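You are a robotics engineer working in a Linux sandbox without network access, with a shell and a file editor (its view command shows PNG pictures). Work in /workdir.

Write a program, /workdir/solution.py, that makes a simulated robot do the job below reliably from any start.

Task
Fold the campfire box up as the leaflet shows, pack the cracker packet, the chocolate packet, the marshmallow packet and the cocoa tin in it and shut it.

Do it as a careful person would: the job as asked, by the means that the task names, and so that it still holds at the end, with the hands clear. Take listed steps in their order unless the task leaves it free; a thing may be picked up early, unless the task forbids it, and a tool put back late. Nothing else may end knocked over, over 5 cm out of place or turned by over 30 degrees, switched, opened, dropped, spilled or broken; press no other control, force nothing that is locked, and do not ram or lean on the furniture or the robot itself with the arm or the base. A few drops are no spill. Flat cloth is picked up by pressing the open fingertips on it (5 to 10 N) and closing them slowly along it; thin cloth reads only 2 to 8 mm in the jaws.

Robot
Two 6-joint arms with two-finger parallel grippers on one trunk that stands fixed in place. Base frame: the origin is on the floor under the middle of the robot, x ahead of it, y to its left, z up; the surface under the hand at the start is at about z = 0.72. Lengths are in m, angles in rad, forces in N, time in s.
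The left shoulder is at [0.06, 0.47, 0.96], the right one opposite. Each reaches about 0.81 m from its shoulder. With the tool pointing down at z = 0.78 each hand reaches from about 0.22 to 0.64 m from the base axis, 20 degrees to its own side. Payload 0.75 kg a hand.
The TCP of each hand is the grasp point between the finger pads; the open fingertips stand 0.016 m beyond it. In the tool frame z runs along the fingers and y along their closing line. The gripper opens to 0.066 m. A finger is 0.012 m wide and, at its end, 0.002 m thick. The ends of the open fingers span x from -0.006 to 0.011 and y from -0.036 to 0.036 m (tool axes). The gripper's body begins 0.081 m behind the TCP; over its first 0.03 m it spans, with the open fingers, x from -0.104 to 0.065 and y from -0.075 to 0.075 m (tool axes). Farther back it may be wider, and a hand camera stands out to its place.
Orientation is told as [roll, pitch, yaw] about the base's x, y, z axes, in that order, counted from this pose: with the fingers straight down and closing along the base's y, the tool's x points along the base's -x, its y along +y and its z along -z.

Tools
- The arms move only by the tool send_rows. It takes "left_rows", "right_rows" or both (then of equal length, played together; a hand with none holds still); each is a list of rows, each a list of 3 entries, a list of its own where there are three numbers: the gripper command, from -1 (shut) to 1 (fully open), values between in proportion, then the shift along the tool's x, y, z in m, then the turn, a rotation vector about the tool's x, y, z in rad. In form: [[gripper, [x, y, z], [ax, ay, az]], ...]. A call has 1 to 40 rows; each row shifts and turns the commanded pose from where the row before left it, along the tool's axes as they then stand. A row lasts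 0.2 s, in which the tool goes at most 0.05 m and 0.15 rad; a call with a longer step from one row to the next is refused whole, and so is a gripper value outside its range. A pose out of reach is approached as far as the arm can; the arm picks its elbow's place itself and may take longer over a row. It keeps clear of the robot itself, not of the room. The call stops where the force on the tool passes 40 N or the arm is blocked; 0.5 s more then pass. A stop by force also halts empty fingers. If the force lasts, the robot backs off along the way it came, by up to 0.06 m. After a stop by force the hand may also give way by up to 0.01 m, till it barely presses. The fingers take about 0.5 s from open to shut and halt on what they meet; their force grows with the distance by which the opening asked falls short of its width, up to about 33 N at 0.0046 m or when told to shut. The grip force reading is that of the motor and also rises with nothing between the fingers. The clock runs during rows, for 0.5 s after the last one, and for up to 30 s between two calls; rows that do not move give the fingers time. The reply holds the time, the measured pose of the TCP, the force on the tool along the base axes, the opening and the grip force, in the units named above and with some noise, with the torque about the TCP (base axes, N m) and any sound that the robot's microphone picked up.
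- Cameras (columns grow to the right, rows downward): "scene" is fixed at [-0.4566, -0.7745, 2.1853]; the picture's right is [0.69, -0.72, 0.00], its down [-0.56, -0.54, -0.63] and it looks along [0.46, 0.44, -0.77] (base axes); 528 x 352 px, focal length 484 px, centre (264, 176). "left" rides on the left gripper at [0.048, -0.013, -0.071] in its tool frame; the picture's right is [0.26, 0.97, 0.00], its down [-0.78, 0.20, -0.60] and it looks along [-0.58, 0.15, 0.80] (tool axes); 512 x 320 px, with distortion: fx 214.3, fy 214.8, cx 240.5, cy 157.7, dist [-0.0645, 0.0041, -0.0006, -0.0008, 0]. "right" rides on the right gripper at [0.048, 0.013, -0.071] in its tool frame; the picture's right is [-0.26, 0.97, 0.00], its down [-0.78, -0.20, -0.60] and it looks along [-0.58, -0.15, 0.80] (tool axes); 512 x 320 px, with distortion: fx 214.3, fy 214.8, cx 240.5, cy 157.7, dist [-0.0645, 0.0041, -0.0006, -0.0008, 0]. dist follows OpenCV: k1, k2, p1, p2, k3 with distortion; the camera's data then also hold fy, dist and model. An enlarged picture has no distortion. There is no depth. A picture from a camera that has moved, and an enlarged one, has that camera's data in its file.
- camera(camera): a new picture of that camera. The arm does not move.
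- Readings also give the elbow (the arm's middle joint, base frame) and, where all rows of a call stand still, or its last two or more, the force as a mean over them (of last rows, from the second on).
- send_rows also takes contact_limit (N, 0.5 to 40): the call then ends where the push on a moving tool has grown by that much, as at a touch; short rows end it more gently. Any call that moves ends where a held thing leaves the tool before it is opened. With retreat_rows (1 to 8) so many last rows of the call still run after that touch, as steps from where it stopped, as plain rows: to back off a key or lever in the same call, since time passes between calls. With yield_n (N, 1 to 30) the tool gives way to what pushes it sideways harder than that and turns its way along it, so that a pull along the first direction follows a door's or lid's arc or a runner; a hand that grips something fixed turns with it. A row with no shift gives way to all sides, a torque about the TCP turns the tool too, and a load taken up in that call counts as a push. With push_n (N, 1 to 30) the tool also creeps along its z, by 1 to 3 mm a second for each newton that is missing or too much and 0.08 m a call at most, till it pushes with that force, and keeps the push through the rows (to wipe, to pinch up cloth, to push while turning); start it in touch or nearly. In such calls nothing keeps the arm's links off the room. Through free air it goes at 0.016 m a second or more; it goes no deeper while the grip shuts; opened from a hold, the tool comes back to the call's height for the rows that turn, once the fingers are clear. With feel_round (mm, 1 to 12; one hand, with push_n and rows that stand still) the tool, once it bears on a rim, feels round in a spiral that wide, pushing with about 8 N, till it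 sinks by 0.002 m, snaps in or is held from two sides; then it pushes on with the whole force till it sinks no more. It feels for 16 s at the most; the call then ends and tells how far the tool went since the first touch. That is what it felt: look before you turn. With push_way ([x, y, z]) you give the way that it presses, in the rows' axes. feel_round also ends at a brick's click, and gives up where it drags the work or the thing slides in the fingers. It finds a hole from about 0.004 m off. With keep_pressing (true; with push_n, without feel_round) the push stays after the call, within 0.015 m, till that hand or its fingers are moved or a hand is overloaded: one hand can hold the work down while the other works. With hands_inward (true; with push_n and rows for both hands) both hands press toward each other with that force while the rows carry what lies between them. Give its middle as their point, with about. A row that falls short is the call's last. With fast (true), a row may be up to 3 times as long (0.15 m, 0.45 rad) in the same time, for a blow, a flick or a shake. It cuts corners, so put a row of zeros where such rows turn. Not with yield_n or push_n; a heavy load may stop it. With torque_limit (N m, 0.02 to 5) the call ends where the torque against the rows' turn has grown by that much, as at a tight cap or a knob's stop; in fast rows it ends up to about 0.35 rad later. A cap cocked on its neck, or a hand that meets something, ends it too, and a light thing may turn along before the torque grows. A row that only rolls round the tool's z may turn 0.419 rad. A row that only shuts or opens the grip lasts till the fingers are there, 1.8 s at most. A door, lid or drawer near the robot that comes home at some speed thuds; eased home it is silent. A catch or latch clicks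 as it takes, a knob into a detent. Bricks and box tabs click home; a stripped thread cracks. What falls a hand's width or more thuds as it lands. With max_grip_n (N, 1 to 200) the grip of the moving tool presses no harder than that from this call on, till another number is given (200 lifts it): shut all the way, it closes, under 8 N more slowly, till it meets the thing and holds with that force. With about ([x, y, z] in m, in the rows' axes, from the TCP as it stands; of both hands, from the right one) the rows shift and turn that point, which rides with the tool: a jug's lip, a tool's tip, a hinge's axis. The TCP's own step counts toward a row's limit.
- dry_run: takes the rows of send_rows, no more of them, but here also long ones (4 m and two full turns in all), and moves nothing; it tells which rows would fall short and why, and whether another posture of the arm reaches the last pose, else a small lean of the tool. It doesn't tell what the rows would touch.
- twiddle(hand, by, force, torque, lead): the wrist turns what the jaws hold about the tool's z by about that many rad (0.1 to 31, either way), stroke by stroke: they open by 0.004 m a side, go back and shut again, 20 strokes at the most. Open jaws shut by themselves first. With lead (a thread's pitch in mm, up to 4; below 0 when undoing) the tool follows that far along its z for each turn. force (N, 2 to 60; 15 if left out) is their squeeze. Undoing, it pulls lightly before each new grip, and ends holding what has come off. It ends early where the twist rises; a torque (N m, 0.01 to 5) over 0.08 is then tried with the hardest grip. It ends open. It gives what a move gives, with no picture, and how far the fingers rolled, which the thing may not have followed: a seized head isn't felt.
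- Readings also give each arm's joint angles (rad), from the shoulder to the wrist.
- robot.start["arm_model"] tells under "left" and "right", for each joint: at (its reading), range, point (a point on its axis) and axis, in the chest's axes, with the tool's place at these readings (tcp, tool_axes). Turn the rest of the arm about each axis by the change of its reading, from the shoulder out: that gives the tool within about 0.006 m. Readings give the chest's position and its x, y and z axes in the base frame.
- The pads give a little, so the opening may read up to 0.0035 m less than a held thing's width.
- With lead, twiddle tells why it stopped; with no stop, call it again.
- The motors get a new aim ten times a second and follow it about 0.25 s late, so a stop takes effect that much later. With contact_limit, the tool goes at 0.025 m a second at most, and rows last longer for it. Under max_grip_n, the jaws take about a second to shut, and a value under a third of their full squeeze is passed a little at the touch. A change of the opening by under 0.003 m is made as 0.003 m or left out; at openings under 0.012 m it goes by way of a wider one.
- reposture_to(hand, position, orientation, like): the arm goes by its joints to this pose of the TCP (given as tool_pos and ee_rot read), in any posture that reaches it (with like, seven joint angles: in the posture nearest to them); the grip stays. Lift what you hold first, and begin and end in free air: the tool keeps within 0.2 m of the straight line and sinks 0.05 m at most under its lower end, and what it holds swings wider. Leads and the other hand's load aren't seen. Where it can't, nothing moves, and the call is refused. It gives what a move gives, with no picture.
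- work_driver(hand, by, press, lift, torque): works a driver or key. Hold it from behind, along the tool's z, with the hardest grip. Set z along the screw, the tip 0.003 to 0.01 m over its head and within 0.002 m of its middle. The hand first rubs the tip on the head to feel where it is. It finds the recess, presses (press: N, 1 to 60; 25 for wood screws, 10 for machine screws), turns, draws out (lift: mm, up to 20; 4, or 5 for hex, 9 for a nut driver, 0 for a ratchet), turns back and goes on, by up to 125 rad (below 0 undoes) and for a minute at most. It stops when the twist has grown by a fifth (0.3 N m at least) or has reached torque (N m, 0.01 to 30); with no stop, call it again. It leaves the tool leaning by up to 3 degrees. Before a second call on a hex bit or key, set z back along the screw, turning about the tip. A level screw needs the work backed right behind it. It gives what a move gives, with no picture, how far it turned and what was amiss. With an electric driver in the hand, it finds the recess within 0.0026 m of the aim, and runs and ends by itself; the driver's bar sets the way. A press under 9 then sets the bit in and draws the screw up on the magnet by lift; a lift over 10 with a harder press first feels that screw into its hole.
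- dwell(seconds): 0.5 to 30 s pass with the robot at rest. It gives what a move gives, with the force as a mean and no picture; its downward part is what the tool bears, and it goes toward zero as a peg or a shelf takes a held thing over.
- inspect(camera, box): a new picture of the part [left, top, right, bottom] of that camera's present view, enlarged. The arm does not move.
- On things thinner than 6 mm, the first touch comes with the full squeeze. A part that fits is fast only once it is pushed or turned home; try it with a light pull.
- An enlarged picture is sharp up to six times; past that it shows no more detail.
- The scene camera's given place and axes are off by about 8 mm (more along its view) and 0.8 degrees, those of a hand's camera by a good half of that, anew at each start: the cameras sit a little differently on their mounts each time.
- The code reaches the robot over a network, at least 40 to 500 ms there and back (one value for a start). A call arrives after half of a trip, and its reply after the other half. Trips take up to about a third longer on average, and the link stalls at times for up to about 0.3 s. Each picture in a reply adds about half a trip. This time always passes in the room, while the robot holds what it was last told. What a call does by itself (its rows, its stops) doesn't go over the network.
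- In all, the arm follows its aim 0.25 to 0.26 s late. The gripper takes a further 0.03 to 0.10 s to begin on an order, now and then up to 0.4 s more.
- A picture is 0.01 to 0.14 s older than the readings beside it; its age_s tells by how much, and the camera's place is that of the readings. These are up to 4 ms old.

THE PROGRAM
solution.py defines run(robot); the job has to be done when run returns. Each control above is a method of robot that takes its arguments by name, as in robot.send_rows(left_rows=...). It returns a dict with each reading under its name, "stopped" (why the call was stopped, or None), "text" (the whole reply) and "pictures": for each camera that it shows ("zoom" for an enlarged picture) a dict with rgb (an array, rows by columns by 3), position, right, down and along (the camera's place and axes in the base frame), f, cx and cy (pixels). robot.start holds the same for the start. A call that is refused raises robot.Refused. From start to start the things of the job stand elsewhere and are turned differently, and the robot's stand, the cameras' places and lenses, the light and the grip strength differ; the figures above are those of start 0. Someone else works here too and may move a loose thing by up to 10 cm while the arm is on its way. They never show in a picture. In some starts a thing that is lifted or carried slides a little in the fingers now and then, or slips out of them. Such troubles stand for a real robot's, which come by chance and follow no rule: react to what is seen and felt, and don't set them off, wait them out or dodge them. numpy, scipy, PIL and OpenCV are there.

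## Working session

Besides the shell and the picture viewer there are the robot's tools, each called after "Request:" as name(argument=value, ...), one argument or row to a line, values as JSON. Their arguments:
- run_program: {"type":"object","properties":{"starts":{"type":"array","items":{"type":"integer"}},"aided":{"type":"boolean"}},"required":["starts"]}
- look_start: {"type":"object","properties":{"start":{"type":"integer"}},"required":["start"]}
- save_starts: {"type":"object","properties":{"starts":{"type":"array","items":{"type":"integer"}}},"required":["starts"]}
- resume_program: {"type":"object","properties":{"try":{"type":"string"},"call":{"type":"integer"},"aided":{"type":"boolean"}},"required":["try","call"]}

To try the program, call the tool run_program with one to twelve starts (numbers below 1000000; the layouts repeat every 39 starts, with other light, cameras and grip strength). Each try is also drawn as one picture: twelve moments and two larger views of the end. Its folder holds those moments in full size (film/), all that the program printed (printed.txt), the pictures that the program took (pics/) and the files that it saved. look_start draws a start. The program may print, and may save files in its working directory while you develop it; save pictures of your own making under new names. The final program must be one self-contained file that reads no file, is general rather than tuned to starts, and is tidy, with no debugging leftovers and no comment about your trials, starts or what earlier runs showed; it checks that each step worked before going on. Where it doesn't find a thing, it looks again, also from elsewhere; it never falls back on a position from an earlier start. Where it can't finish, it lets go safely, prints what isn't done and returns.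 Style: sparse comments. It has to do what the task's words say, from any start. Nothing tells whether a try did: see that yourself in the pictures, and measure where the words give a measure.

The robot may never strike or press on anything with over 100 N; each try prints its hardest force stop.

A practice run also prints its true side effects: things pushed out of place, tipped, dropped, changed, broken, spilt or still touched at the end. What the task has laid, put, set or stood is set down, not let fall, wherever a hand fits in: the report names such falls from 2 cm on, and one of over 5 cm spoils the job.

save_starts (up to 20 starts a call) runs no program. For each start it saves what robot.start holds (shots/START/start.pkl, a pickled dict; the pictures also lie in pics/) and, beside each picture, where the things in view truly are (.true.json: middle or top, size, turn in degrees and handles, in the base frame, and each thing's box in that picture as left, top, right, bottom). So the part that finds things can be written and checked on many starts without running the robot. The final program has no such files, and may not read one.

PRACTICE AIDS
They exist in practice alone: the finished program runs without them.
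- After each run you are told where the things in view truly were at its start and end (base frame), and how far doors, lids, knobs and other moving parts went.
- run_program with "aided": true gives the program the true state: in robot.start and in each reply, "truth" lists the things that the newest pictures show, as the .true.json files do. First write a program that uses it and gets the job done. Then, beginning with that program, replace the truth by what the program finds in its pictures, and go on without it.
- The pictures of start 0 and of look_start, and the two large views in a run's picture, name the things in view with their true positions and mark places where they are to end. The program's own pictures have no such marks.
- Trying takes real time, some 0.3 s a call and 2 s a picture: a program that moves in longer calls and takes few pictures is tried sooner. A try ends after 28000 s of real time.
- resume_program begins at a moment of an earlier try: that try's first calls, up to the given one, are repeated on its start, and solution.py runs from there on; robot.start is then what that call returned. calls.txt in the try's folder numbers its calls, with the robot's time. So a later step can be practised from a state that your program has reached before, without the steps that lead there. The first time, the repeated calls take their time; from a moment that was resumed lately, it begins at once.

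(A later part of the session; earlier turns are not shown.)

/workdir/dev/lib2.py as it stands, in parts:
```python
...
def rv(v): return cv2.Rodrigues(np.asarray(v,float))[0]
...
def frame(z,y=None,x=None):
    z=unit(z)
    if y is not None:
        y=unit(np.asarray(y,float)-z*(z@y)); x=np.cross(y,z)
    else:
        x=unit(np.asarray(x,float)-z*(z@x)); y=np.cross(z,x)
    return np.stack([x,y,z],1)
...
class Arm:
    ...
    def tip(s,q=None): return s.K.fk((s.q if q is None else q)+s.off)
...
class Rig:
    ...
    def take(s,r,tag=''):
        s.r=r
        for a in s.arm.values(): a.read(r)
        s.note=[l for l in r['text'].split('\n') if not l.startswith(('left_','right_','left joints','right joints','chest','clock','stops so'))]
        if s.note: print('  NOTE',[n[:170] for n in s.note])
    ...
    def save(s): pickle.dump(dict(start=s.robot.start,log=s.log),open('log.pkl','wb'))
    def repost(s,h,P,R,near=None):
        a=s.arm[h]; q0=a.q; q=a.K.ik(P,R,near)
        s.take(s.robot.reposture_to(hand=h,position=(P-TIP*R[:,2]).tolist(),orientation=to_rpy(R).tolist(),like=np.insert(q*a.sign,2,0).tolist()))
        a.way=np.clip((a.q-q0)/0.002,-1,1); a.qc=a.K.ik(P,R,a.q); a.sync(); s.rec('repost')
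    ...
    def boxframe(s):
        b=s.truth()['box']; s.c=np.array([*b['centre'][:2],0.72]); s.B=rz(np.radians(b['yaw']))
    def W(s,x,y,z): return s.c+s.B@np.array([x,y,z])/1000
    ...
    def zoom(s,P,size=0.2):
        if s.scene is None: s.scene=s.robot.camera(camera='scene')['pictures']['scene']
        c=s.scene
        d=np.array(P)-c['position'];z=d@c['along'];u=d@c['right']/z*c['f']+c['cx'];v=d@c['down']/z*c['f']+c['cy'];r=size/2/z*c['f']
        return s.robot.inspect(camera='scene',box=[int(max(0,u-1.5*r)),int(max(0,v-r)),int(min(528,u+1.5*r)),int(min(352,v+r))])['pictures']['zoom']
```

```bash
cd /workdir; for s in 2 41; do cut -c1-130 runs/025_start$s/out.txt; done
```

```text
12 hold r[69.0 -19.0 5.4] e[-1.0 -4.0 -0.7] F[8 9 13] o0.0  box[-1 -4 1] -7 0
z0 0.6067860058263097 [-1.19  0.86  1.32  0.2   0.88 -2.75]
17 low l[-109.0 -16.7 6.8] e[-1.8 -1.7 0.3] F[-15 11 7] o66.0  box[-0 -5 2] -7 0
18 pre l[-108.4 -16.5 6.9] e[0.6 -1.5 0.4] F[-10 -8 -1] o66.1 r[66.1 -22.6 5.0] e[-3.9 -7.6 -1.1] F[12 7 14] o0.0  box[-0 -6 1] -7
20 arc4 l[-100.9 -10.5 7.2] e[8.0 4.5 -2.8] F[-8 -7 -7] o66.0  box[8 -4 1] -9 0
21 arc8 l[-100.7 -10.5 9.4] e[7.9 4.5 -4.0] F[-9 -7 -7] o66.0 ls=3 box[9 -4 1] -9 0
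22 arc12 l[-98.0 -6.7 11.3] e[9.9 8.3 -5.6] F[-10 -1 -7] o66.0 ls=5 box[11 -4 1] -10 0
23 arc15 l[-97.4 -7.5 13.7] e[9.9 7.5 -5.7] F[-13 0 -7] o66.0 ls=8 box[12 -4 1] -10 0
24 arc20 l[-96.8 -7.3 16.1] e[9.2 7.7 -7.5] F[-11 -1 -6] o66.0 ls=10 box[12 -4 1] -10 0
26 arc25 l[-96.2 -7.6 19.4] e[8.2 7.4 -8.2] F[-11 -2 -8] o66.0 ls=14 box[12 -4 2] -10 0
27 arc30 l[-95.4 -7.3 22.1] e[6.9 7.7 -9.4] F[-12 -0 -8] o66.0 ls=18 box[12 -4 2] -10 0
28 arc37 l[-51.7 13.5 38.2] e[47.2 28.5 1.6] F[-0 1 -5] o66.0 ls=1 box[12 -4 1] -10 0
30 arc45 l[-51.3 13.5 39.8] e[43.1 28.5 -2.1] F[-0 -0 -4] o66.0 ls=1 box[12 -4 1] -10 0
31 arc52 l[-49.9 11.5 44.8] e[39.9 26.5 -1.1] F[-2 3 -2] o66.0 ls=1 box[12 -4 1] -10 0
32 arc60 l[-50.0 10.7 44.3] e[34.0 25.7 -5.4] F[-6 9 2] o66.0 gap28 ls=1 box[12 -4 1] -10 0
36 rel l[-129.7 -15.8 53.9] e[-0.5 -0.8 -0.9] F[6 -10 -4] o66.0 ls=1 box[12 -4 1] -10 0
67 dw l[-129.6 -15.9 58.7] e[-0.3 -0.9 3.9] F[1 -3 -2] o66.0 r[64.8 -24.4 4.8] e[-5.2 -9.4 -1.3] F[-2 -2 20] o0.0 ls=1 box[12 -4 1
10 hold l[-82.5 70.8 5.5] e[-2.5 0.8 -0.4] F[8 -7 10] o0.0  box[-1 1 1] -7 0
z0 0.712483453974011 [0.96 0.56 1.96 0.18 0.47 0.93]
16 low r[-112.8 -102.6 7.6] e[-0.8 5.5 1.0] F[-3 -5 3] o66.0  box[-2 2 1] -7 0
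16 pre l[-84.0 72.3 5.6] e[-4.0 2.3 -0.3] F[4 1 13] o0.0 r[-114.0 -97.5 7.4] e[-2.0 5.1 0.8] F[-3 -13 4] o66.0  box[-2 2 1] -7 0
18 arc4 r[-114.0 -97.1 9.0] e[-2.0 5.4 -1.7] F[1 0 -6] o66.0 lfe=2 box[-2 2 1] -7 0
20 arc8 r[-114.1 -96.6 13.5] e[-2.1 5.4 -1.3] F[2 -2 -7] o66.0 lfe=6 box[-2 3 1] -7 0
22 arc12 r[-113.8 -96.0 17.2] e[-1.8 5.3 -1.6] F[0 -3 -6] o66.0 lfe=9 box[-2 3 1] -7 0
24 arc15 r[-114.1 -95.4 20.8] e[-2.1 5.2 -1.0] F[-0 -5 -6] o66.0 lfe=13 box[-3 3 1] -7 0
26 rel r[-111.6 -129.3 26.5] e[0.4 0.8 -0.4] F[3 6 -4] o66.0  box[-3 3 1] -7 0
z0 0.2929125768159624 [0.96 0.56 1.96 0.18 0.48 0.93]
31 low r[-113.9 -103.1 7.5] e[-1.9 4.9 1.3] F[-2 -6 2] o66.0  box[-3 4 1] -7 0
32 pre l[-85.0 73.5 5.5] e[-5.0 3.5 -0.3] F[1 1 14] o0.0 r[-115.2 -95.9 8.0] e[-3.2 7.2 1.9] F[-3 -10 3] o66.0  box[-3 4 1] -7 0
33 arc15 r[-116.6 -90.5 23.6] e[-4.6 10.6 2.2] F[-0 -0 -5] o66.0  box[-3 4 1] -7 0
35 arc20 r[-116.2 -89.8 27.4] e[-4.2 9.7 1.1] F[-0 -0 -5] o66.0  box[-4 3 1] -7 0
37 arc25 r[-115.4 -88.4 31.8] e[-3.4 9.2 0.8] F[1 -1 -6] o66.0  box[-4 3 1] -7 0
39 arc30 r[-116.0 -87.0 36.8] e[-4.0 8.2 1.2] F[-1 -0 -5] o66.0  box[-4 3 1] -7 0
41 rel r[-111.6 -129.0 40.5] e[0.4 1.0 -0.2] F[4 7 -4] o66.0  box[-4 3 1] -7 0
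z0 0.40675451144356334 [0.96 0.56 1.96 0.18 0.47 0.92]
46 low r[-113.9 -104.2 6.9] e[-1.9 3.8 0.6] F[-3 -5 2] o66.0  box[-4 3 1] -7 0
47 pre l[-85.7 73.8 5.6] e[-5.7 3.8 -0.2] F[2 2 17] o0.0 r[-114.6 -96.3 8.7] e[-2.6 8.0 2.5] F[-2 -7 4] o66.0  box[-4 3 1] -7 0
50 arc30 r[-116.3 -87.3 37.2] e[-4.3 9.0 1.5] F[-1 -1 -5] o66.0 lfe=1 box[-4 3 1] -7 0
52 arc37 r[-116.0 -84.5 41.8] e[-4.0 7.9 0.1] F[-0 -0 -6] o66.0 lfe=1 box[-4 3 1] -7 0
54 arc45 r[-116.5 -79.6 48.4] e[-4.5 7.3 0.4] F[-0 -1 -4] o66.0 gap25 lfe=1 box[-4 3 1] -7 0
57 rel r[-111.6 -128.7 51.7] e[0.4 1.4 -1.3] F[4 7 -4] o66.0 gap23 lfe=1 box[-4 3 1] -7 0
z0 0.5125779028110067 [0.96 0.56 1.96 0.19 0.47 0.93]
62 low r[-109.5 -109.1 6.4] e[2.5 -1.1 0.1] F[-3 -11 10] o66.0 lfe=1 box[-4 3 1] -7 0
62 pre l[-86.4 73.7 5.5] e[-6.4 3.7 -0.3] F[1 3 16] o0.0 r[-114.5 -98.6 8.1] e[-2.5 10.5 1.8] F[1 4 -2] o66.0 lfe=1 box[-4 3 1] -7
66 arc45 r[-116.3 -84.9 47.9] e[-4.3 6.9 -0.2] F[-1 -1 -5] o66.0 gap29 lfe=1 box[-4 3 1] -7 0
68 arc52 r[-115.4 -80.5 52.8] e[-3.4 5.9 -0.1] F[-0 -2 -4] o66.0 gap25 lfe=1 box[-5 3 1] -7 0
70 arc60 r[-115.3 -75.9 55.1] e[-3.3 3.7 -2.4] F[-4 -6 2] o66.0 gap20 lfe=1 box[-5 3 1] -7 0
74 rel r[-112.0 -128.7 61.5] e[0.0 1.3 -1.0] F[2 6 -4] o66.0 gap19 lfe=1 box[-5 3 1] -7 0
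z0 0.6182438679712687 [0.96 0.56 1.96 0.19 0.47 0.92]
79 low r[-114.7 -103.3 7.1] e[-2.7 4.7 0.6] F[-3 -5 3] o66.0 lfe=1 box[-5 3 1] -7 0
80 pre l[-87.0 73.7 5.5] e[-7.0 3.7 -0.3] F[3 3 18] o0.0 r[-114.5 -96.0 8.0] e[-2.5 7.3 1.5] F[-2 -8 2] o66.0  box[-5 3 1] -7 0
86 arc70 r[-115.5 -62.5 57.9] e[-3.5 2.1 -4.0] F[-4 -8 2] o66.0 gap7  box[-5 3 1] -7 0
```

```bash
cd /workdir; ls; ls dev runs
```

```text
dev
pics
runs
shots
solution.py
start0
dev:
__pycache__
fitkp.py
lay.py
lib0.py
lib1.py
lib2.py
mont.py
pics.py
plot.py

runs:
003_start10
004_start11
005_start9
006_start9
007_start13
008_start2
009_start2
010_start13
011_start13
011_start2
012_start13
013_start13
014_start13
015_start13
016_start13
016_start130
016_start52
016_start91
017_start13
017_start52
017_start91
018_start13
018_start52
019_start13
020_start13
021_start13
021_start52
022_start13
022_start52
023_start10
023_start49
024_start2
024_start41
025_start2
025_start41
```

```bash
cd /workdir; cat dev/lib2.py; cat solution.py
```

```text
import numpy as np,re,pickle,sys,os,cv2
HANDS=('left','right')
R0=np.diag([-1.,1,-1]); TIP=0.016; UP=np.array([0,0,1.])
def rv(v): return cv2.Rodrigues(np.asarray(v,float))[0]
from scipy.spatial.transform import Rotation as Rot
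def lg(R): return Rot.from_matrix(R).as_rotvec()
def rx(a): c,s=np.cos(a),np.sin(a); return np.array([[1,0,0],[0,c,-s],[0,s,c]])
def ry(a): c,s=np.cos(a),np.sin(a); return np.array([[c,0,s],[0,1,0],[-s,0,c]])
def rz(a): c,s=np.cos(a),np.sin(a); return np.array([[c,-s,0],[s,c,0],[0,0,1]])
def from_rpy(e): return rz(e[2])@ry(e[1])@rx(e[0])@R0
def to_rpy(R): return Rot.from_matrix(R@R0).as_euler('xyz')
def unit(v): v=np.asarray(v,float); return v/np.linalg.norm(v)
def frame(z,y=None,x=None):
    z=unit(z)
    if y is not None:
        y=unit(np.asarray(y,float)-z*(z@y)); x=np.cross(y,z)
    else:
        x=unit(np.asarray(x,float)-z*(z@x)); y=np.cross(z,x)
    return np.stack([x,y,z],1)
def wrap(a): return (a+np.pi)%(2*np.pi)-np.pi
UPPER,CRANK,FORE,HAND=0.3,0.0596,0.3,0.1997+TIP
LO=np.array([-3.05,-1.81,0.035,-3.05,-1.83,-3.05]); HI=np.array([3.05,1.22,3.1,3.05,2.19,3.05])
KP=np.array([65,400,300,45,60,30.])
class Kin:
    """Poses are those of the point between the fingertips."""
    def __init__(s,shoulder): s.S=np.array(shoulder,float)
    def chain(s,q):
        A0=rz(q[0]); A1=A0@ry(q[1]); A2=A1@ry(q[2]); A3=A2@rz(q[3]); A4=A3@ry(q[4]); R=A4@rz(q[5])
        E=s.S+A1@[CRANK,0,UPPER]; W=E+A2[:,2]*FORE
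        return W+R[:,2]*HAND,R,np.array([s.S,s.S,E,W,W,W]),np.array([UP,A0[:,1],A0[:,1],A2[:,2],A3[:,1],R[:,2]])
    def fk(s,q): return s.chain(q)[:2]
    def jac(s,q):
        p,R,P,A=s.chain(q); return np.vstack([np.cross(A,p-P).T,A.T])
    def ik(s,p,R,near=None):
        w=p-R[:,2]*HAND-s.S; r=np.hypot(w[0],w[1]); d=np.linalg.norm(w); u=np.hypot(UPPER,CRANK); k=np.arctan2(CRANK,UPPER)
        e=np.arccos(np.clip((d*d-u*u-FORE**2)/(2*u*FORE),-1,1))
        q0=np.arctan2(w[1],w[0]); q2=e+k; q1=np.arctan2(r,w[2])-np.arctan2(FORE*np.sin(e),u+FORE*np.cos(e))-k
        M=(rz(q0)@ry(q1+q2)).T@R
        q=np.array([q0,q1,q2,np.arctan2(M[1,2],M[0,2]),np.arccos(np.clip(M[2,2],-1,1)),np.arctan2(M[2,1],-M[2,0])])
        if near is not None:
            f=np.r_[q[:3],q[3]+np.pi,-q[4],q[5]+np.pi]
            q=min((near+wrap(c-near) for c in (q,f)),key=lambda c:np.abs(c-near).sum())
        return q
def hand_boxes(opening):
    """Boxes [low, high] in tool axes, from the fingertips, in m."""
    b=[[-20,-76,-118,20,76,-88],[38,-14,-112,66,14,-82],[-116,-26,-158,-38,26,-108],[-42,-40,-216,42,40,-118]]
    h=opening*500
    for d0,d1,x0,x1,t in ((0,20,-7,11,10),(20,45,-16,17,20),(45,88,-28,28,26)):
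        b+=[[x0,h,-d1,x1,h+t,-d0],[x0,-h-t,-d1,x1,-h,-d0]]
    return np.array(b,float).reshape(-1,2,3)/1000
def hand_points(opening):
    out=[]
    for lo,hi in hand_boxes(opening):
        out.append(np.stack(np.meshgrid(*[np.linspace(a,b,int((b-a)/0.025)+2) for a,b in zip(lo,hi)]),-1).reshape(-1,3))
    return np.vstack(out)
def gap(a,b):
    """Distance between two hands, each (tip, axes, opening)."""
    best=1
    for (p,R,o),(q,Q,u) in ((a,b),(b,a)):
        X=(hand_points(o)@R.T+p-q)@Q; B=hand_boxes(u)
        best=min(best,np.linalg.norm(np.maximum(0,np.maximum(B[:,0]-X[:,None],X[:,None]-B[:,1])),axis=2).min())
    return best
class Arm:
    def __init__(s,name,start):
        s.name=name; s.sign=np.array([-1,1,1,-1,1,-1.]) if name=='left' else np.ones(6)
        s.K=Kin(np.array(start['chest position'])+[0.06,0.47 if name=='left' else -0.47,0])
        s.way=np.zeros(6); s.grip=1. if start[name+'_opening']>0.03 else -1.; s.off=np.zeros(6); s.push=np.zeros(3); s.read(start)
        s.qc=s.q+s.lead(s.q,s.way); s.sync()
    def read(s,r):
        h=s.name; R=from_rpy(r[h+'_ee_rot'])
        s.q=s.K.ik(np.array(r[h+'_tool_pos'])+TIP*R[:,2],R,np.array(r[h+'_joint angles'])[[0,1,3,4,5,6]]*s.sign)
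        s.F=np.array(r[h+'_ft_force']); s.T=np.array(r[h+'_torque']); s.open=r[h+'_opening']
    def lead(s,q,way,push=np.zeros(3)):
        p,R,P,A=s.K.chain(q); G=-np.cross(A,p-0.136*R[:,2]-P)[:,2]
        return 1e-3*(G*[0,-38,-37,-30,-65,0]+way*(np.abs(G)*[0,29,27,0,0,0]+[2.5,0,0,3,3,3]))+np.cross(A,p-P)@push/KP
    def sync(s):
        s.aim=s.q.copy(); s.push=np.zeros(3); s.bias=s.qc-s.q-s.lead(s.q,s.way)
    def tip(s,q=None): return s.K.fk((s.q if q is None else q)+s.off)
    def line(s,pts,v=0.03,w=0.09):
        p,R=s.tip(s.aim); g=s.grip; F=s.push; out=[]
        for t in pts:
            t=list(t)+[None]*4
            q=p if t[0] is None else np.array(t[0],float); Q=R if t[1] is None else t[1]; g=g if t[2] is None else t[2]; G=F if t[3] is None else np.array(t[3],float)
            a=lg(R.T@Q); n=int(max(1,np.ceil(np.linalg.norm(q-p)/v),np.ceil(np.linalg.norm(a)/w),np.ceil(np.linalg.norm(G-F)/4)))
            out+=[(p+(q-p)*k/n,R@rv(a*k/n),g,F+(G-F)*k/n) for k in range(1,n+1)]; p,R,F=q,Q,G
        return out
    def rows(s,path):
        out=[]; s.trace=[(s.aim,s.way,s.qc)]
        for P,R,g,F in path:
            q=s.K.ik(P,R,s.aim+s.off)-s.off; s.way=np.clip(s.way+(q-s.aim)/0.002,-1,1); s.aim=q; s.push=F
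            p0,Q0=s.K.fk(s.qc); s.bias=s.bias*0.7; s.qc=q+s.lead(q,s.way,F)+s.bias; p1,Q1=s.K.fk(s.qc)
            out.append([float(g),(Q0.T@(p1-TIP*Q1[:,2]-p0+TIP*Q0[:,2])).tolist(),lg(Q0.T@Q1).tolist()]); s.grip=g
            s.trace.append((s.aim,s.way,s.qc))
        return out
class Rig:
    def __init__(s,robot):
        s.robot=robot; s.r=robot.start; s.log=[]; s.ang={}; s.mingap=1
        s.arm={h:Arm(h,robot.start) for h in HANDS}; s.scene=robot.start.get('pictures',{}).get('scene')
        sys.stdout=open('out.txt','w',buffering=1)
    def take(s,r,tag=''):
        s.r=r
        for a in s.arm.values(): a.read(r)
        s.note=[l for l in r['text'].split('\n') if not l.startswith(('left_','right_','left joints','right joints','chest','clock','stops so'))]
        if s.note: print('  NOTE',[n[:170] for n in s.note])
    def rec(s,tag='',pic=None):
        s.log.append(dict(tag=tag,t=s.r['clock'],pic=pic,truth=s.r.get('truth'),arm={h:dict(q=a.q,qc=a.qc,aim=a.aim,way=a.way,F=a.F,T=a.T,open=a.open,push=a.push) for h,a in s.arm.items()}))
    def save(s): pickle.dump(dict(start=s.robot.start,log=s.log),open('log.pkl','wb'))
    def repost(s,h,P,R,near=None):
        a=s.arm[h]; q0=a.q; q=a.K.ik(P,R,near)
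        s.take(s.robot.reposture_to(hand=h,position=(P-TIP*R[:,2]).tolist(),orientation=to_rpy(R).tolist(),like=np.insert(q*a.sign,2,0).tolist()))
        a.way=np.clip((a.q-q0)/0.002,-1,1); a.qc=a.K.ik(P,R,a.q); a.sync(); s.rec('repost')
    def check(s,paths,n):
        for k in sorted({n,*range(1,n,3)}):
            hs=[]
            for h,a in s.arm.items():
                q,_,qc=a.trace[k] if h in paths else (a.q,0,a.qc)
                if (qc<LO).any() or (qc>HI).any(): raise RuntimeError(f'{h} joint limit {qc.round(2)}')
                hs.append((*a.tip(q),0.033*(a.grip+1)))
            d=gap(*hs)
            if d<0.004: raise RuntimeError(f'hands meet in row {k}')
            s.mingap=min(d,s.mingap)
    def play(s,paths,**opt):
        n=max(len(v) for v in paths.values())
        for i in range(0,n,40):
            kw={h+'_rows':s.arm[h].rows((w+[w[-1]]*n)[i:min(n,i+40)]) for h,w in paths.items()}
            s.check(paths,min(n,i+40)-i)
            s.take(s.robot.send_rows(**kw,**opt))
            if s.r['stopped'] or 'out of reach' in s.r['text']:
                for h in paths:
                    a=s.arm[h]; a.qc=a.q.copy(); a.sync()
                s.save(); raise RuntimeError('stopped')
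            s.rec('rows')
        return True
    def go(s,v=0.03,w=0.09,opt={},**pts):
        return s.play({h:s.arm[h].line(p,v,w) for h,p in pts.items()},**opt)
    def angles(s):
        return ' '.join(sorted(f"{''.join(w[0] for w in t['name'].split()[2:])}={t['now']:.0f}" for t in s.r.get('truth',[]) if abs(t.get('now',0))>0.5))
    def truth(s): return {t['name'].replace('campfire ',''):t for t in s.r.get('truth',[])}
    def boxframe(s):
        b=s.truth()['box']; s.c=np.array([*b['centre'][:2],0.72]); s.B=rz(np.radians(b['yaw']))
    def W(s,x,y,z): return s.c+s.B@np.array([x,y,z])/1000
    def show(s,tag='',hs=HANDS):
        f=lambda v,k=1000:' '.join('%.1f'%(x*k) for x in v)
        o=f"{s.r['clock']:.0f} {tag}"
        for h in hs:
            a=s.arm[h];p,R=a.tip();q,Q=a.tip(a.aim)
            o+=f" {h[0]}[{f(s.B.T@(p-s.c))}] e[{f(s.B.T@(p-q))}] F[{' '.join('%.0f'%x for x in s.B.T@a.F)}] o{a.open*1000:.1f}"
        b=s.truth().get('box')
        o+=f' gap{s.mingap*1000:.0f}' if s.mingap<0.03 else ''; s.mingap=1
        print(o,s.angles(),'box[%s] %.0f %.0f'%(' '.join('%.0f'%(x*1000) for x in s.B.T@(b['centre']-s.c)),b['yaw'],b['tilt']) if b else '')
    def zoom(s,P,size=0.2):
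        if s.scene is None: s.scene=s.robot.camera(camera='scene')['pictures']['scene']
        c=s.scene
        d=np.array(P)-c['position'];z=d@c['along'];u=d@c['right']/z*c['f']+c['cx'];v=d@c['down']/z*c['f']+c['cy'];r=size/2/z*c['f']
        return s.robot.inspect(camera='scene',box=[int(max(0,u-1.5*r)),int(max(0,v-r)),int(min(528,u+1.5*r)),int(min(352,v+r))])['pictures']['zoom']
import sys,os; sys.path.insert(0,'/workdir/dev')
from lib2 import *
def touch(g,h,P,R):
    A=g.arm[h]; g.go(**{h:[(P+UP*0.02,R)]},v=0.02); g.go(**{h:[(P-UP*0.004,R)]},v=0.005)
    return A.tip()[0][2]-P[2]
def run(robot):
    var=int(os.getcwd().split('start')[-1])//39
    g=Rig(robot); g.boxframe(); W=g.W; B=g.B
    if var==0:
        h,k='left','right'; hold=(70,-15); Rh=B@frame([-0.05,0.45,-1],x=[0,-1,0]); p=np.array([-141.7,-15,0]); n=np.array([1.,0,0]); L=50; F=13; Fn=4
        R=B@frame([0.18,0,-1],x=[0,-1,0]); tops=[60]
    else:
        h,k='right','left'; hold=(-80,70); Rh=B@frame([0.2,-0.35,-1],x=[0,1,0]); p=np.array([-112,-142.5,0]); n=np.array([0,1.,0]); L=59; F=7; Fn=1
        R=B@frame([0,0.18,-1],x=[-1,0,0]); tops=[15,30,45,60,80]
    A=g.arm[h]; N=B@n; o=0.033*R[:,1]*np.sign(R[:,1]@N); V=lambda d,z:W(*(p+n*d+UP*z))+o
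    g.go(**{h:[(None,None,1)]*3,k:[(None,None,-1)]*3})
    g.repost(h,V(-15,100),R); g.repost(k,W(*hold,100),Rh)
    z=touch(g,k,W(*hold,3),Rh); g.go(**{k:[(W(*hold,3+z*1000),Rh,None,[0,0,-30])]}); g.show('hold',[k])
    for top in tops:
        z0=touch(g,h,V(-12,0),R)*1000; print('z0',z0,A.q.round(2))
        g.go(**{h:[(V(-12,z0+3),R),(V(-5,z0),R),(V(2,z0),R,None,N*F/2)]},v=0.003); g.show('low',[h])
        d0=(A.tip()[0]-V(0,0))@N*1000
        g.go(**{h:[(V(d0,z0),R,None,N*F)],k:[(None,None,None,-N*F/2-UP*30)]}); g.show('pre')
        for a in [a for a in (4,8,12,15,20,25,30,37,45,52,60,70,80) if a<=top and (var==0 or a>=top-15)]:
            r=np.radians(a)
            g.go(**{h:[(V(d0+L-L*np.cos(t),z0+L*np.sin(t)),R,None,N*(F*np.cos(t)+Fn*np.sin(t))+UP*(Fn*np.cos(t)-F*np.sin(t))) for t in np.radians(np.linspace(a-4 if var==0 else (2 if a==top-15 or a==4 else a-4),a,6 if var else 2))]},v=0.003); g.show(f'arc{a}',[h])
        g.zoom(W(*p),0.25)
        g.go(**{h:[(None,None,None,[0,0,0]),(V(-20,z0+L*np.sin(r)+5),R)],k:[(None,None,None,-UP*30)]},v=0.005); g.show('rel',[h])
    g.take(robot.dwell(seconds=30)); g.show('dw')
    g.save()
```

```bash
cd /workdir; ls start0 start0/pics shots/2 shots/2/pics runs/025_start2 runs/025_start2/*; cat runs/025_start2/out.txt | head -40; cat runs/025_start41/out.txt | head -60
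```

```text
runs/025_start2/calls.txt
runs/025_start2/film.png
runs/025_start2/log.pkl
runs/025_start2/out.txt
runs/025_start2/printed.txt
runs/025_start2/solution.py

runs/025_start2:
calls.txt
film
film.png
log.pkl
out.txt
pics
printed.txt
solution.py

runs/025_start2/film:
00_0s.png
01_6s.png
02_6s.png
03_12s.png
04_17s.png
05_23s.png
06_23s.png
07_30s.png
08_36s.png
09_67s.png
10_67s.png
11_67s.png

runs/025_start2/pics:
000_left.json
000_left.png
000_right.json
000_right.png
000_scene.json
000_scene.png
027_zoom.json
027_zoom.png

shots/2:
pics
start.pkl

shots/2/pics:
000_left.json
000_left.png
000_left.true.json
000_right.json
000_right.png
000_right.true.json
000_scene.json
000_scene.png
000_scene.true.json

start0:
pics

start0/pics:
000_left.json
000_left.png
000_right.json
000_right.png
000_scene.json
000_scene.png
12 hold r[69.0 -19.0 5.4] e[-1.0 -4.0 -0.7] F[8 9 13] o0.0  box[-1 -4 1] -7 0
z0 0.6067860058263097 [-1.19  0.86  1.32  0.2   0.88 -2.75]
17 low l[-109.0 -16.7 6.8] e[-1.8 -1.7 0.3] F[-15 11 7] o66.0  box[-0 -5 2] -7 0
18 pre l[-108.4 -16.5 6.9] e[0.6 -1.5 0.4] F[-10 -8 -1] o66.1 r[66.1 -22.6 5.0] e[-3.9 -7.6 -1.1] F[12 7 14] o0.0  box[-0 -6 1] -7 0
20 arc4 l[-100.9 -10.5 7.2] e[8.0 4.5 -2.8] F[-8 -7 -7] o66.0  box[8 -4 1] -9 0
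21 arc8 l[-100.7 -10.5 9.4] e[7.9 4.5 -4.0] F[-9 -7 -7] o66.0 ls=3 box[9 -4 1] -9 0
22 arc12 l[-98.0 -6.7 11.3] e[9.9 8.3 -5.6] F[-10 -1 -7] o66.0 ls=5 box[11 -4 1] -10 0
23 arc15 l[-97.4 -7.5 13.7] e[9.9 7.5 -5.7] F[-13 0 -7] o66.0 ls=8 box[12 -4 1] -10 0
24 arc20 l[-96.8 -7.3 16.1] e[9.2 7.7 -7.5] F[-11 -1 -6] o66.0 ls=10 box[12 -4 1] -10 0
26 arc25 l[-96.2 -7.6 19.4] e[8.2 7.4 -8.2] F[-11 -2 -8] o66.0 ls=14 box[12 -4 2] -10 0
27 arc30 l[-95.4 -7.3 22.1] e[6.9 7.7 -9.4] F[-12 -0 -8] o66.0 ls=18 box[12 -4 2] -10 0
28 arc37 l[-51.7 13.5 38.2] e[47.2 28.5 1.6] F[-0 1 -5] o66.0 ls=1 box[12 -4 1] -10 0
30 arc45 l[-51.3 13.5 39.8] e[43.1 28.5 -2.1] F[-0 -0 -4] o66.0 ls=1 box[12 -4 1] -10 0
31 arc52 l[-49.9 11.5 44.8] e[39.9 26.5 -1.1] F[-2 3 -2] o66.0 ls=1 box[12 -4 1] -10 0
32 arc60 l[-50.0 10.7 44.3] e[34.0 25.7 -5.4] F[-6 9 2] o66.0 gap28 ls=1 box[12 -4 1] -10 0
36 rel l[-129.7 -15.8 53.9] e[-0.5 -0.8 -0.9] F[6 -10 -4] o66.0 ls=1 box[12 -4 1] -10 0
67 dw l[-129.6 -15.9 58.7] e[-0.3 -0.9 3.9] F[1 -3 -2] o66.0 r[64.8 -24.4 4.8] e[-5.2 -9.4 -1.3] F[-2 -2 20] o0.0 ls=1 box[12 -4 1] -10 0
10 hold l[-82.5 70.8 5.5] e[-2.5 0.8 -0.4] F[8 -7 10] o0.0  box[-1 1 1] -7 0
z0 0.712483453974011 [0.96 0.56 1.96 0.18 0.47 0.93]
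16 low r[-112.8 -102.6 7.6] e[-0.8 5.5 1.0] F[-3 -5 3] o66.0  box[-2 2 1] -7 0
16 pre l[-84.0 72.3 5.6] e[-4.0 2.3 -0.3] F[4 1 13] o0.0 r[-114.0 -97.5 7.4] e[-2.0 5.1 0.8] F[-3 -13 4] o66.0  box[-2 2 1] -7 0
18 arc4 r[-114.0 -97.1 9.0] e[-2.0 5.4 -1.7] F[1 0 -6] o66.0 lfe=2 box[-2 2 1] -7 0
20 arc8 r[-114.1 -96.6 13.5] e[-2.1 5.4 -1.3] F[2 -2 -7] o66.0 lfe=6 box[-2 3 1] -7 0
22 arc12 r[-113.8 -96.0 17.2] e[-1.8 5.3 -1.6] F[0 -3 -6] o66.0 lfe=9 box[-2 3 1] -7 0
24 arc15 r[-114.1 -95.4 20.8] e[-2.1 5.2 -1.0] F[-0 -5 -6] o66.0 lfe=13 box[-3 3 1] -7 0
26 rel r[-111.6 -129.3 26.5] e[0.4 0.8 -0.4] F[3 6 -4] o66.0  box[-3 3 1] -7 0
z0 0.2929125768159624 [0.96 0.56 1.96 0.18 0.48 0.93]
31 low r[-113.9 -103.1 7.5] e[-1.9 4.9 1.3] F[-2 -6 2] o66.0  box[-3 4 1] -7 0
32 pre l[-85.0 73.5 5.5] e[-5.0 3.5 -0.3] F[1 1 14] o0.0 r[-115.2 -95.9 8.0] e[-3.2 7.2 1.9] F[-3 -10 3] o66.0  box[-3 4 1] -7 0
33 arc15 r[-116.6 -90.5 23.6] e[-4.6 10.6 2.2] F[-0 -0 -5] o66.0  box[-3 4 1] -7 0
35 arc20 r[-116.2 -89.8 27.4] e[-4.2 9.7 1.1] F[-0 -0 -5] o66.0  box[-4 3 1] -7 0
37 arc25 r[-115.4 -88.4 31.8] e[-3.4 9.2 0.8] F[1 -1 -6] o66.0  box[-4 3 1] -7 0
39 arc30 r[-116.0 -87.0 36.8] e[-4.0 8.2 1.2] F[-1 -0 -5] o66.0  box[-4 3 1] -7 0
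41 rel r[-111.6 -129.0 40.5] e[0.4 1.0 -0.2] F[4 7 -4] o66.0  box[-4 3 1] -7 0
z0 0.40675451144356334 [0.96 0.56 1.96 0.18 0.47 0.92]
46 low r[-113.9 -104.2 6.9] e[-1.9 3.8 0.6] F[-3 -5 2] o66.0  box[-4 3 1] -7 0
47 pre l[-85.7 73.8 5.6] e[-5.7 3.8 -0.2] F[2 2 17] o0.0 r[-114.6 -96.3 8.7] e[-2.6 8.0 2.5] F[-2 -7 4] o66.0  box[-4 3 1] -7 0
50 arc30 r[-116.3 -87.3 37.2] e[-4.3 9.0 1.5] F[-1 -1 -5] o66.0 lfe=1 box[-4 3 1] -7 0
52 arc37 r[-116.0 -84.5 41.8] e[-4.0 7.9 0.1] F[-0 -0 -6] o66.0 lfe=1 box[-4 3 1] -7 0
54 arc45 r[-116.5 -79.6 48.4] e[-4.5 7.3 0.4] F[-0 -1 -4] o66.0 gap25 lfe=1 box[-4 3 1] -7 0
57 rel r[-111.6 -128.7 51.7] e[0.4 1.4 -1.3] F[4 7 -4] o66.0 gap23 lfe=1 box[-4 3 1] -7 0
z0 0.5125779028110067 [0.96 0.56 1.96 0.19 0.47 0.93]
62 low r[-109.5 -109.1 6.4] e[2.5 -1.1 0.1] F[-3 -11 10] o66.0 lfe=1 box[-4 3 1] -7 0
62 pre l[-86.4 73.7 5.5] e[-6.4 3.7 -0.3] F[1 3 16] o0.0 r[-114.5 -98.6 8.1] e[-2.5 10.5 1.8] F[1 4 -2] o66.0 lfe=1 box[-4 3 1] -7 0
66 arc45 r[-116.3 -84.9 47.9] e[-4.3 6.9 -0.2] F[-1 -1 -5] o66.0 gap29 lfe=1 box[-4 3 1] -7 0
68 arc52 r[-115.4 -80.5 52.8] e[-3.4 5.9 -0.1] F[-0 -2 -4] o66.0 gap25 lfe=1 box[-5 3 1] -7 0
70 arc60 r[-115.3 -75.9 55.1] e[-3.3 3.7 -2.4] F[-4 -6 2] o66.0 gap20 lfe=1 box[-5 3 1] -7 0
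74 rel r[-112.0 -128.7 61.5] e[0.0 1.3 -1.0] F[2 6 -4] o66.0 gap19 lfe=1 box[-5 3 1] -7 0
z0 0.6182438679712687 [0.96 0.56 1.96 0.19 0.47 0.92]
79 low r[-114.7 -103.3 7.1] e[-2.7 4.7 0.6] F[-3 -5 3] o66.0 lfe=1 box[-5 3 1] -7 0
80 pre l[-87.0 73.7 5.5] e[-7.0 3.7 -0.3] F[3 3 18] o0.0 r[-114.5 -96.0 8.0] e[-2.5 7.3 1.5] F[-2 -8 2] o66.0  box[-5 3 1] -7 0
86 arc70 r[-115.5 -62.5 57.9] e[-3.5 2.1 -4.0] F[-4 -8 2] o66.0 gap7  box[-5 3 1] -7 0
```

View /workdir/start0/pics/000_scene.png

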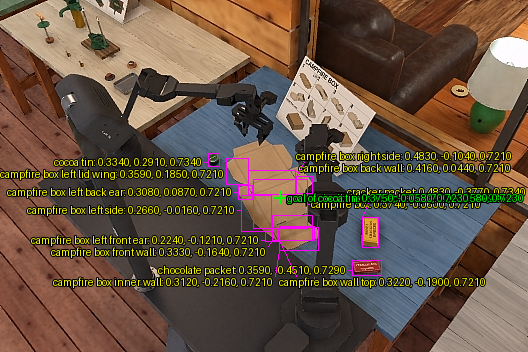

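```bash
cd /workdir
cat > solution.py <<'E'
import sys,os; sys.path.insert(0,'/workdir/dev')
from lib2 import *
def run(robot):
    var=int(os.getcwd().split('start')[-1])//39
    g=Rig(robot); g.boxframe(); W=g.W; B=g.B
    if var==0: h='right'; n=np.array([1.,0,0]); hinge=np.array([91.5,-30,0]); R0_=B@frame([0,0.35,-1],x=[0,-1,0])
    else: h='left'; n=np.array([-1.,0,0]); hinge=np.array([-91.5,30,0]); R0_=B@frame([0,-0.1,-1],x=[0,1,0])
    A=g.arm[h]; N=B@n; ax=np.cross(N,UP); H=W(*hinge)
    def pose(u,z,psi,D=66,about='A'):
        Q=rv(ax*np.radians(psi)); e=Q@N
        return H+(N*u+UP*z)/1000+e*D/2000*(1 if about=='A' else -1),Q@R0_
    def tips():
        p,R=A.tip(); e=R[:,1]*np.sign(R[:,1]@N); f=lambda q:np.array([(q-H)@N,(q-H)[2]])*1000
        return f(p-e*A.open/2),f(p+e*A.open/2),np.degrees(np.arctan2(e[2],e@N))
    def show(tag):
        a,b,psi=tips(); print('   A',a.round(1),'B',b.round(1),'psi %.1f'%psi,'T',(B.T@A.T).round(2)); g.show(tag,[h])
    go=lambda *p,**k:g.go(**{h:list(p)},**k)
    g.repost(h,*pose(62,80,-10,about='B'))
    go(pose(62,15,-10,about='B'),v=0.02); go(pose(62,-3,-10,about='B'),v=0.005); show('touchB'); zb=tips()[1][1]
    go(pose(62,zb+2,-10,about='B'),pose(50,zb+0.5,-10,about='B'),v=0.003); show('push')
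    ub=tips()[1][0]+3
    go(pose(ub,zb+2,-10,about='B'),pose(ub-66,zb+8,3),pose(ub-66,zb-1,3),v=0.004); show('touchA'); za=tips()[0][1]
    psi=np.degrees((zb-za)/66)+0.5; print('psi*',psi)
    go(pose(ub-66,za+3,psi),pose(ub-66,za,psi),v=0.004)
    go((*pose(ub-66,za,psi),None,-UP*32)); show('press')
    go((None,None,-1),(None,None,-1),(None,None,-1),(None,None,-1),opt=dict(max_grip_n=15)); show('close')
    g.zoom(H,0.25)
    D=A.open*1000; ua=tips()[0][0]
    if D>40:
        for p in (5,10,15,20,25,30,35,40,45,50):
            go(pose(ua,za,p,A.open*1000),w=0.04); show(f'roll{p}')
            if A.open<0.035: break
        g.zoom(H,0.25)
    go((None,None,1),(None,None,1),(None,None,1,[0,0,0])); show('open')
    p,R=A.tip(); go((p-R[:,2]*0.06,R)); show('away')
    for t in (5,20): g.take(robot.dwell(seconds=t)); show('dwell')
    g.save()
E
```

```text
(no output)
```

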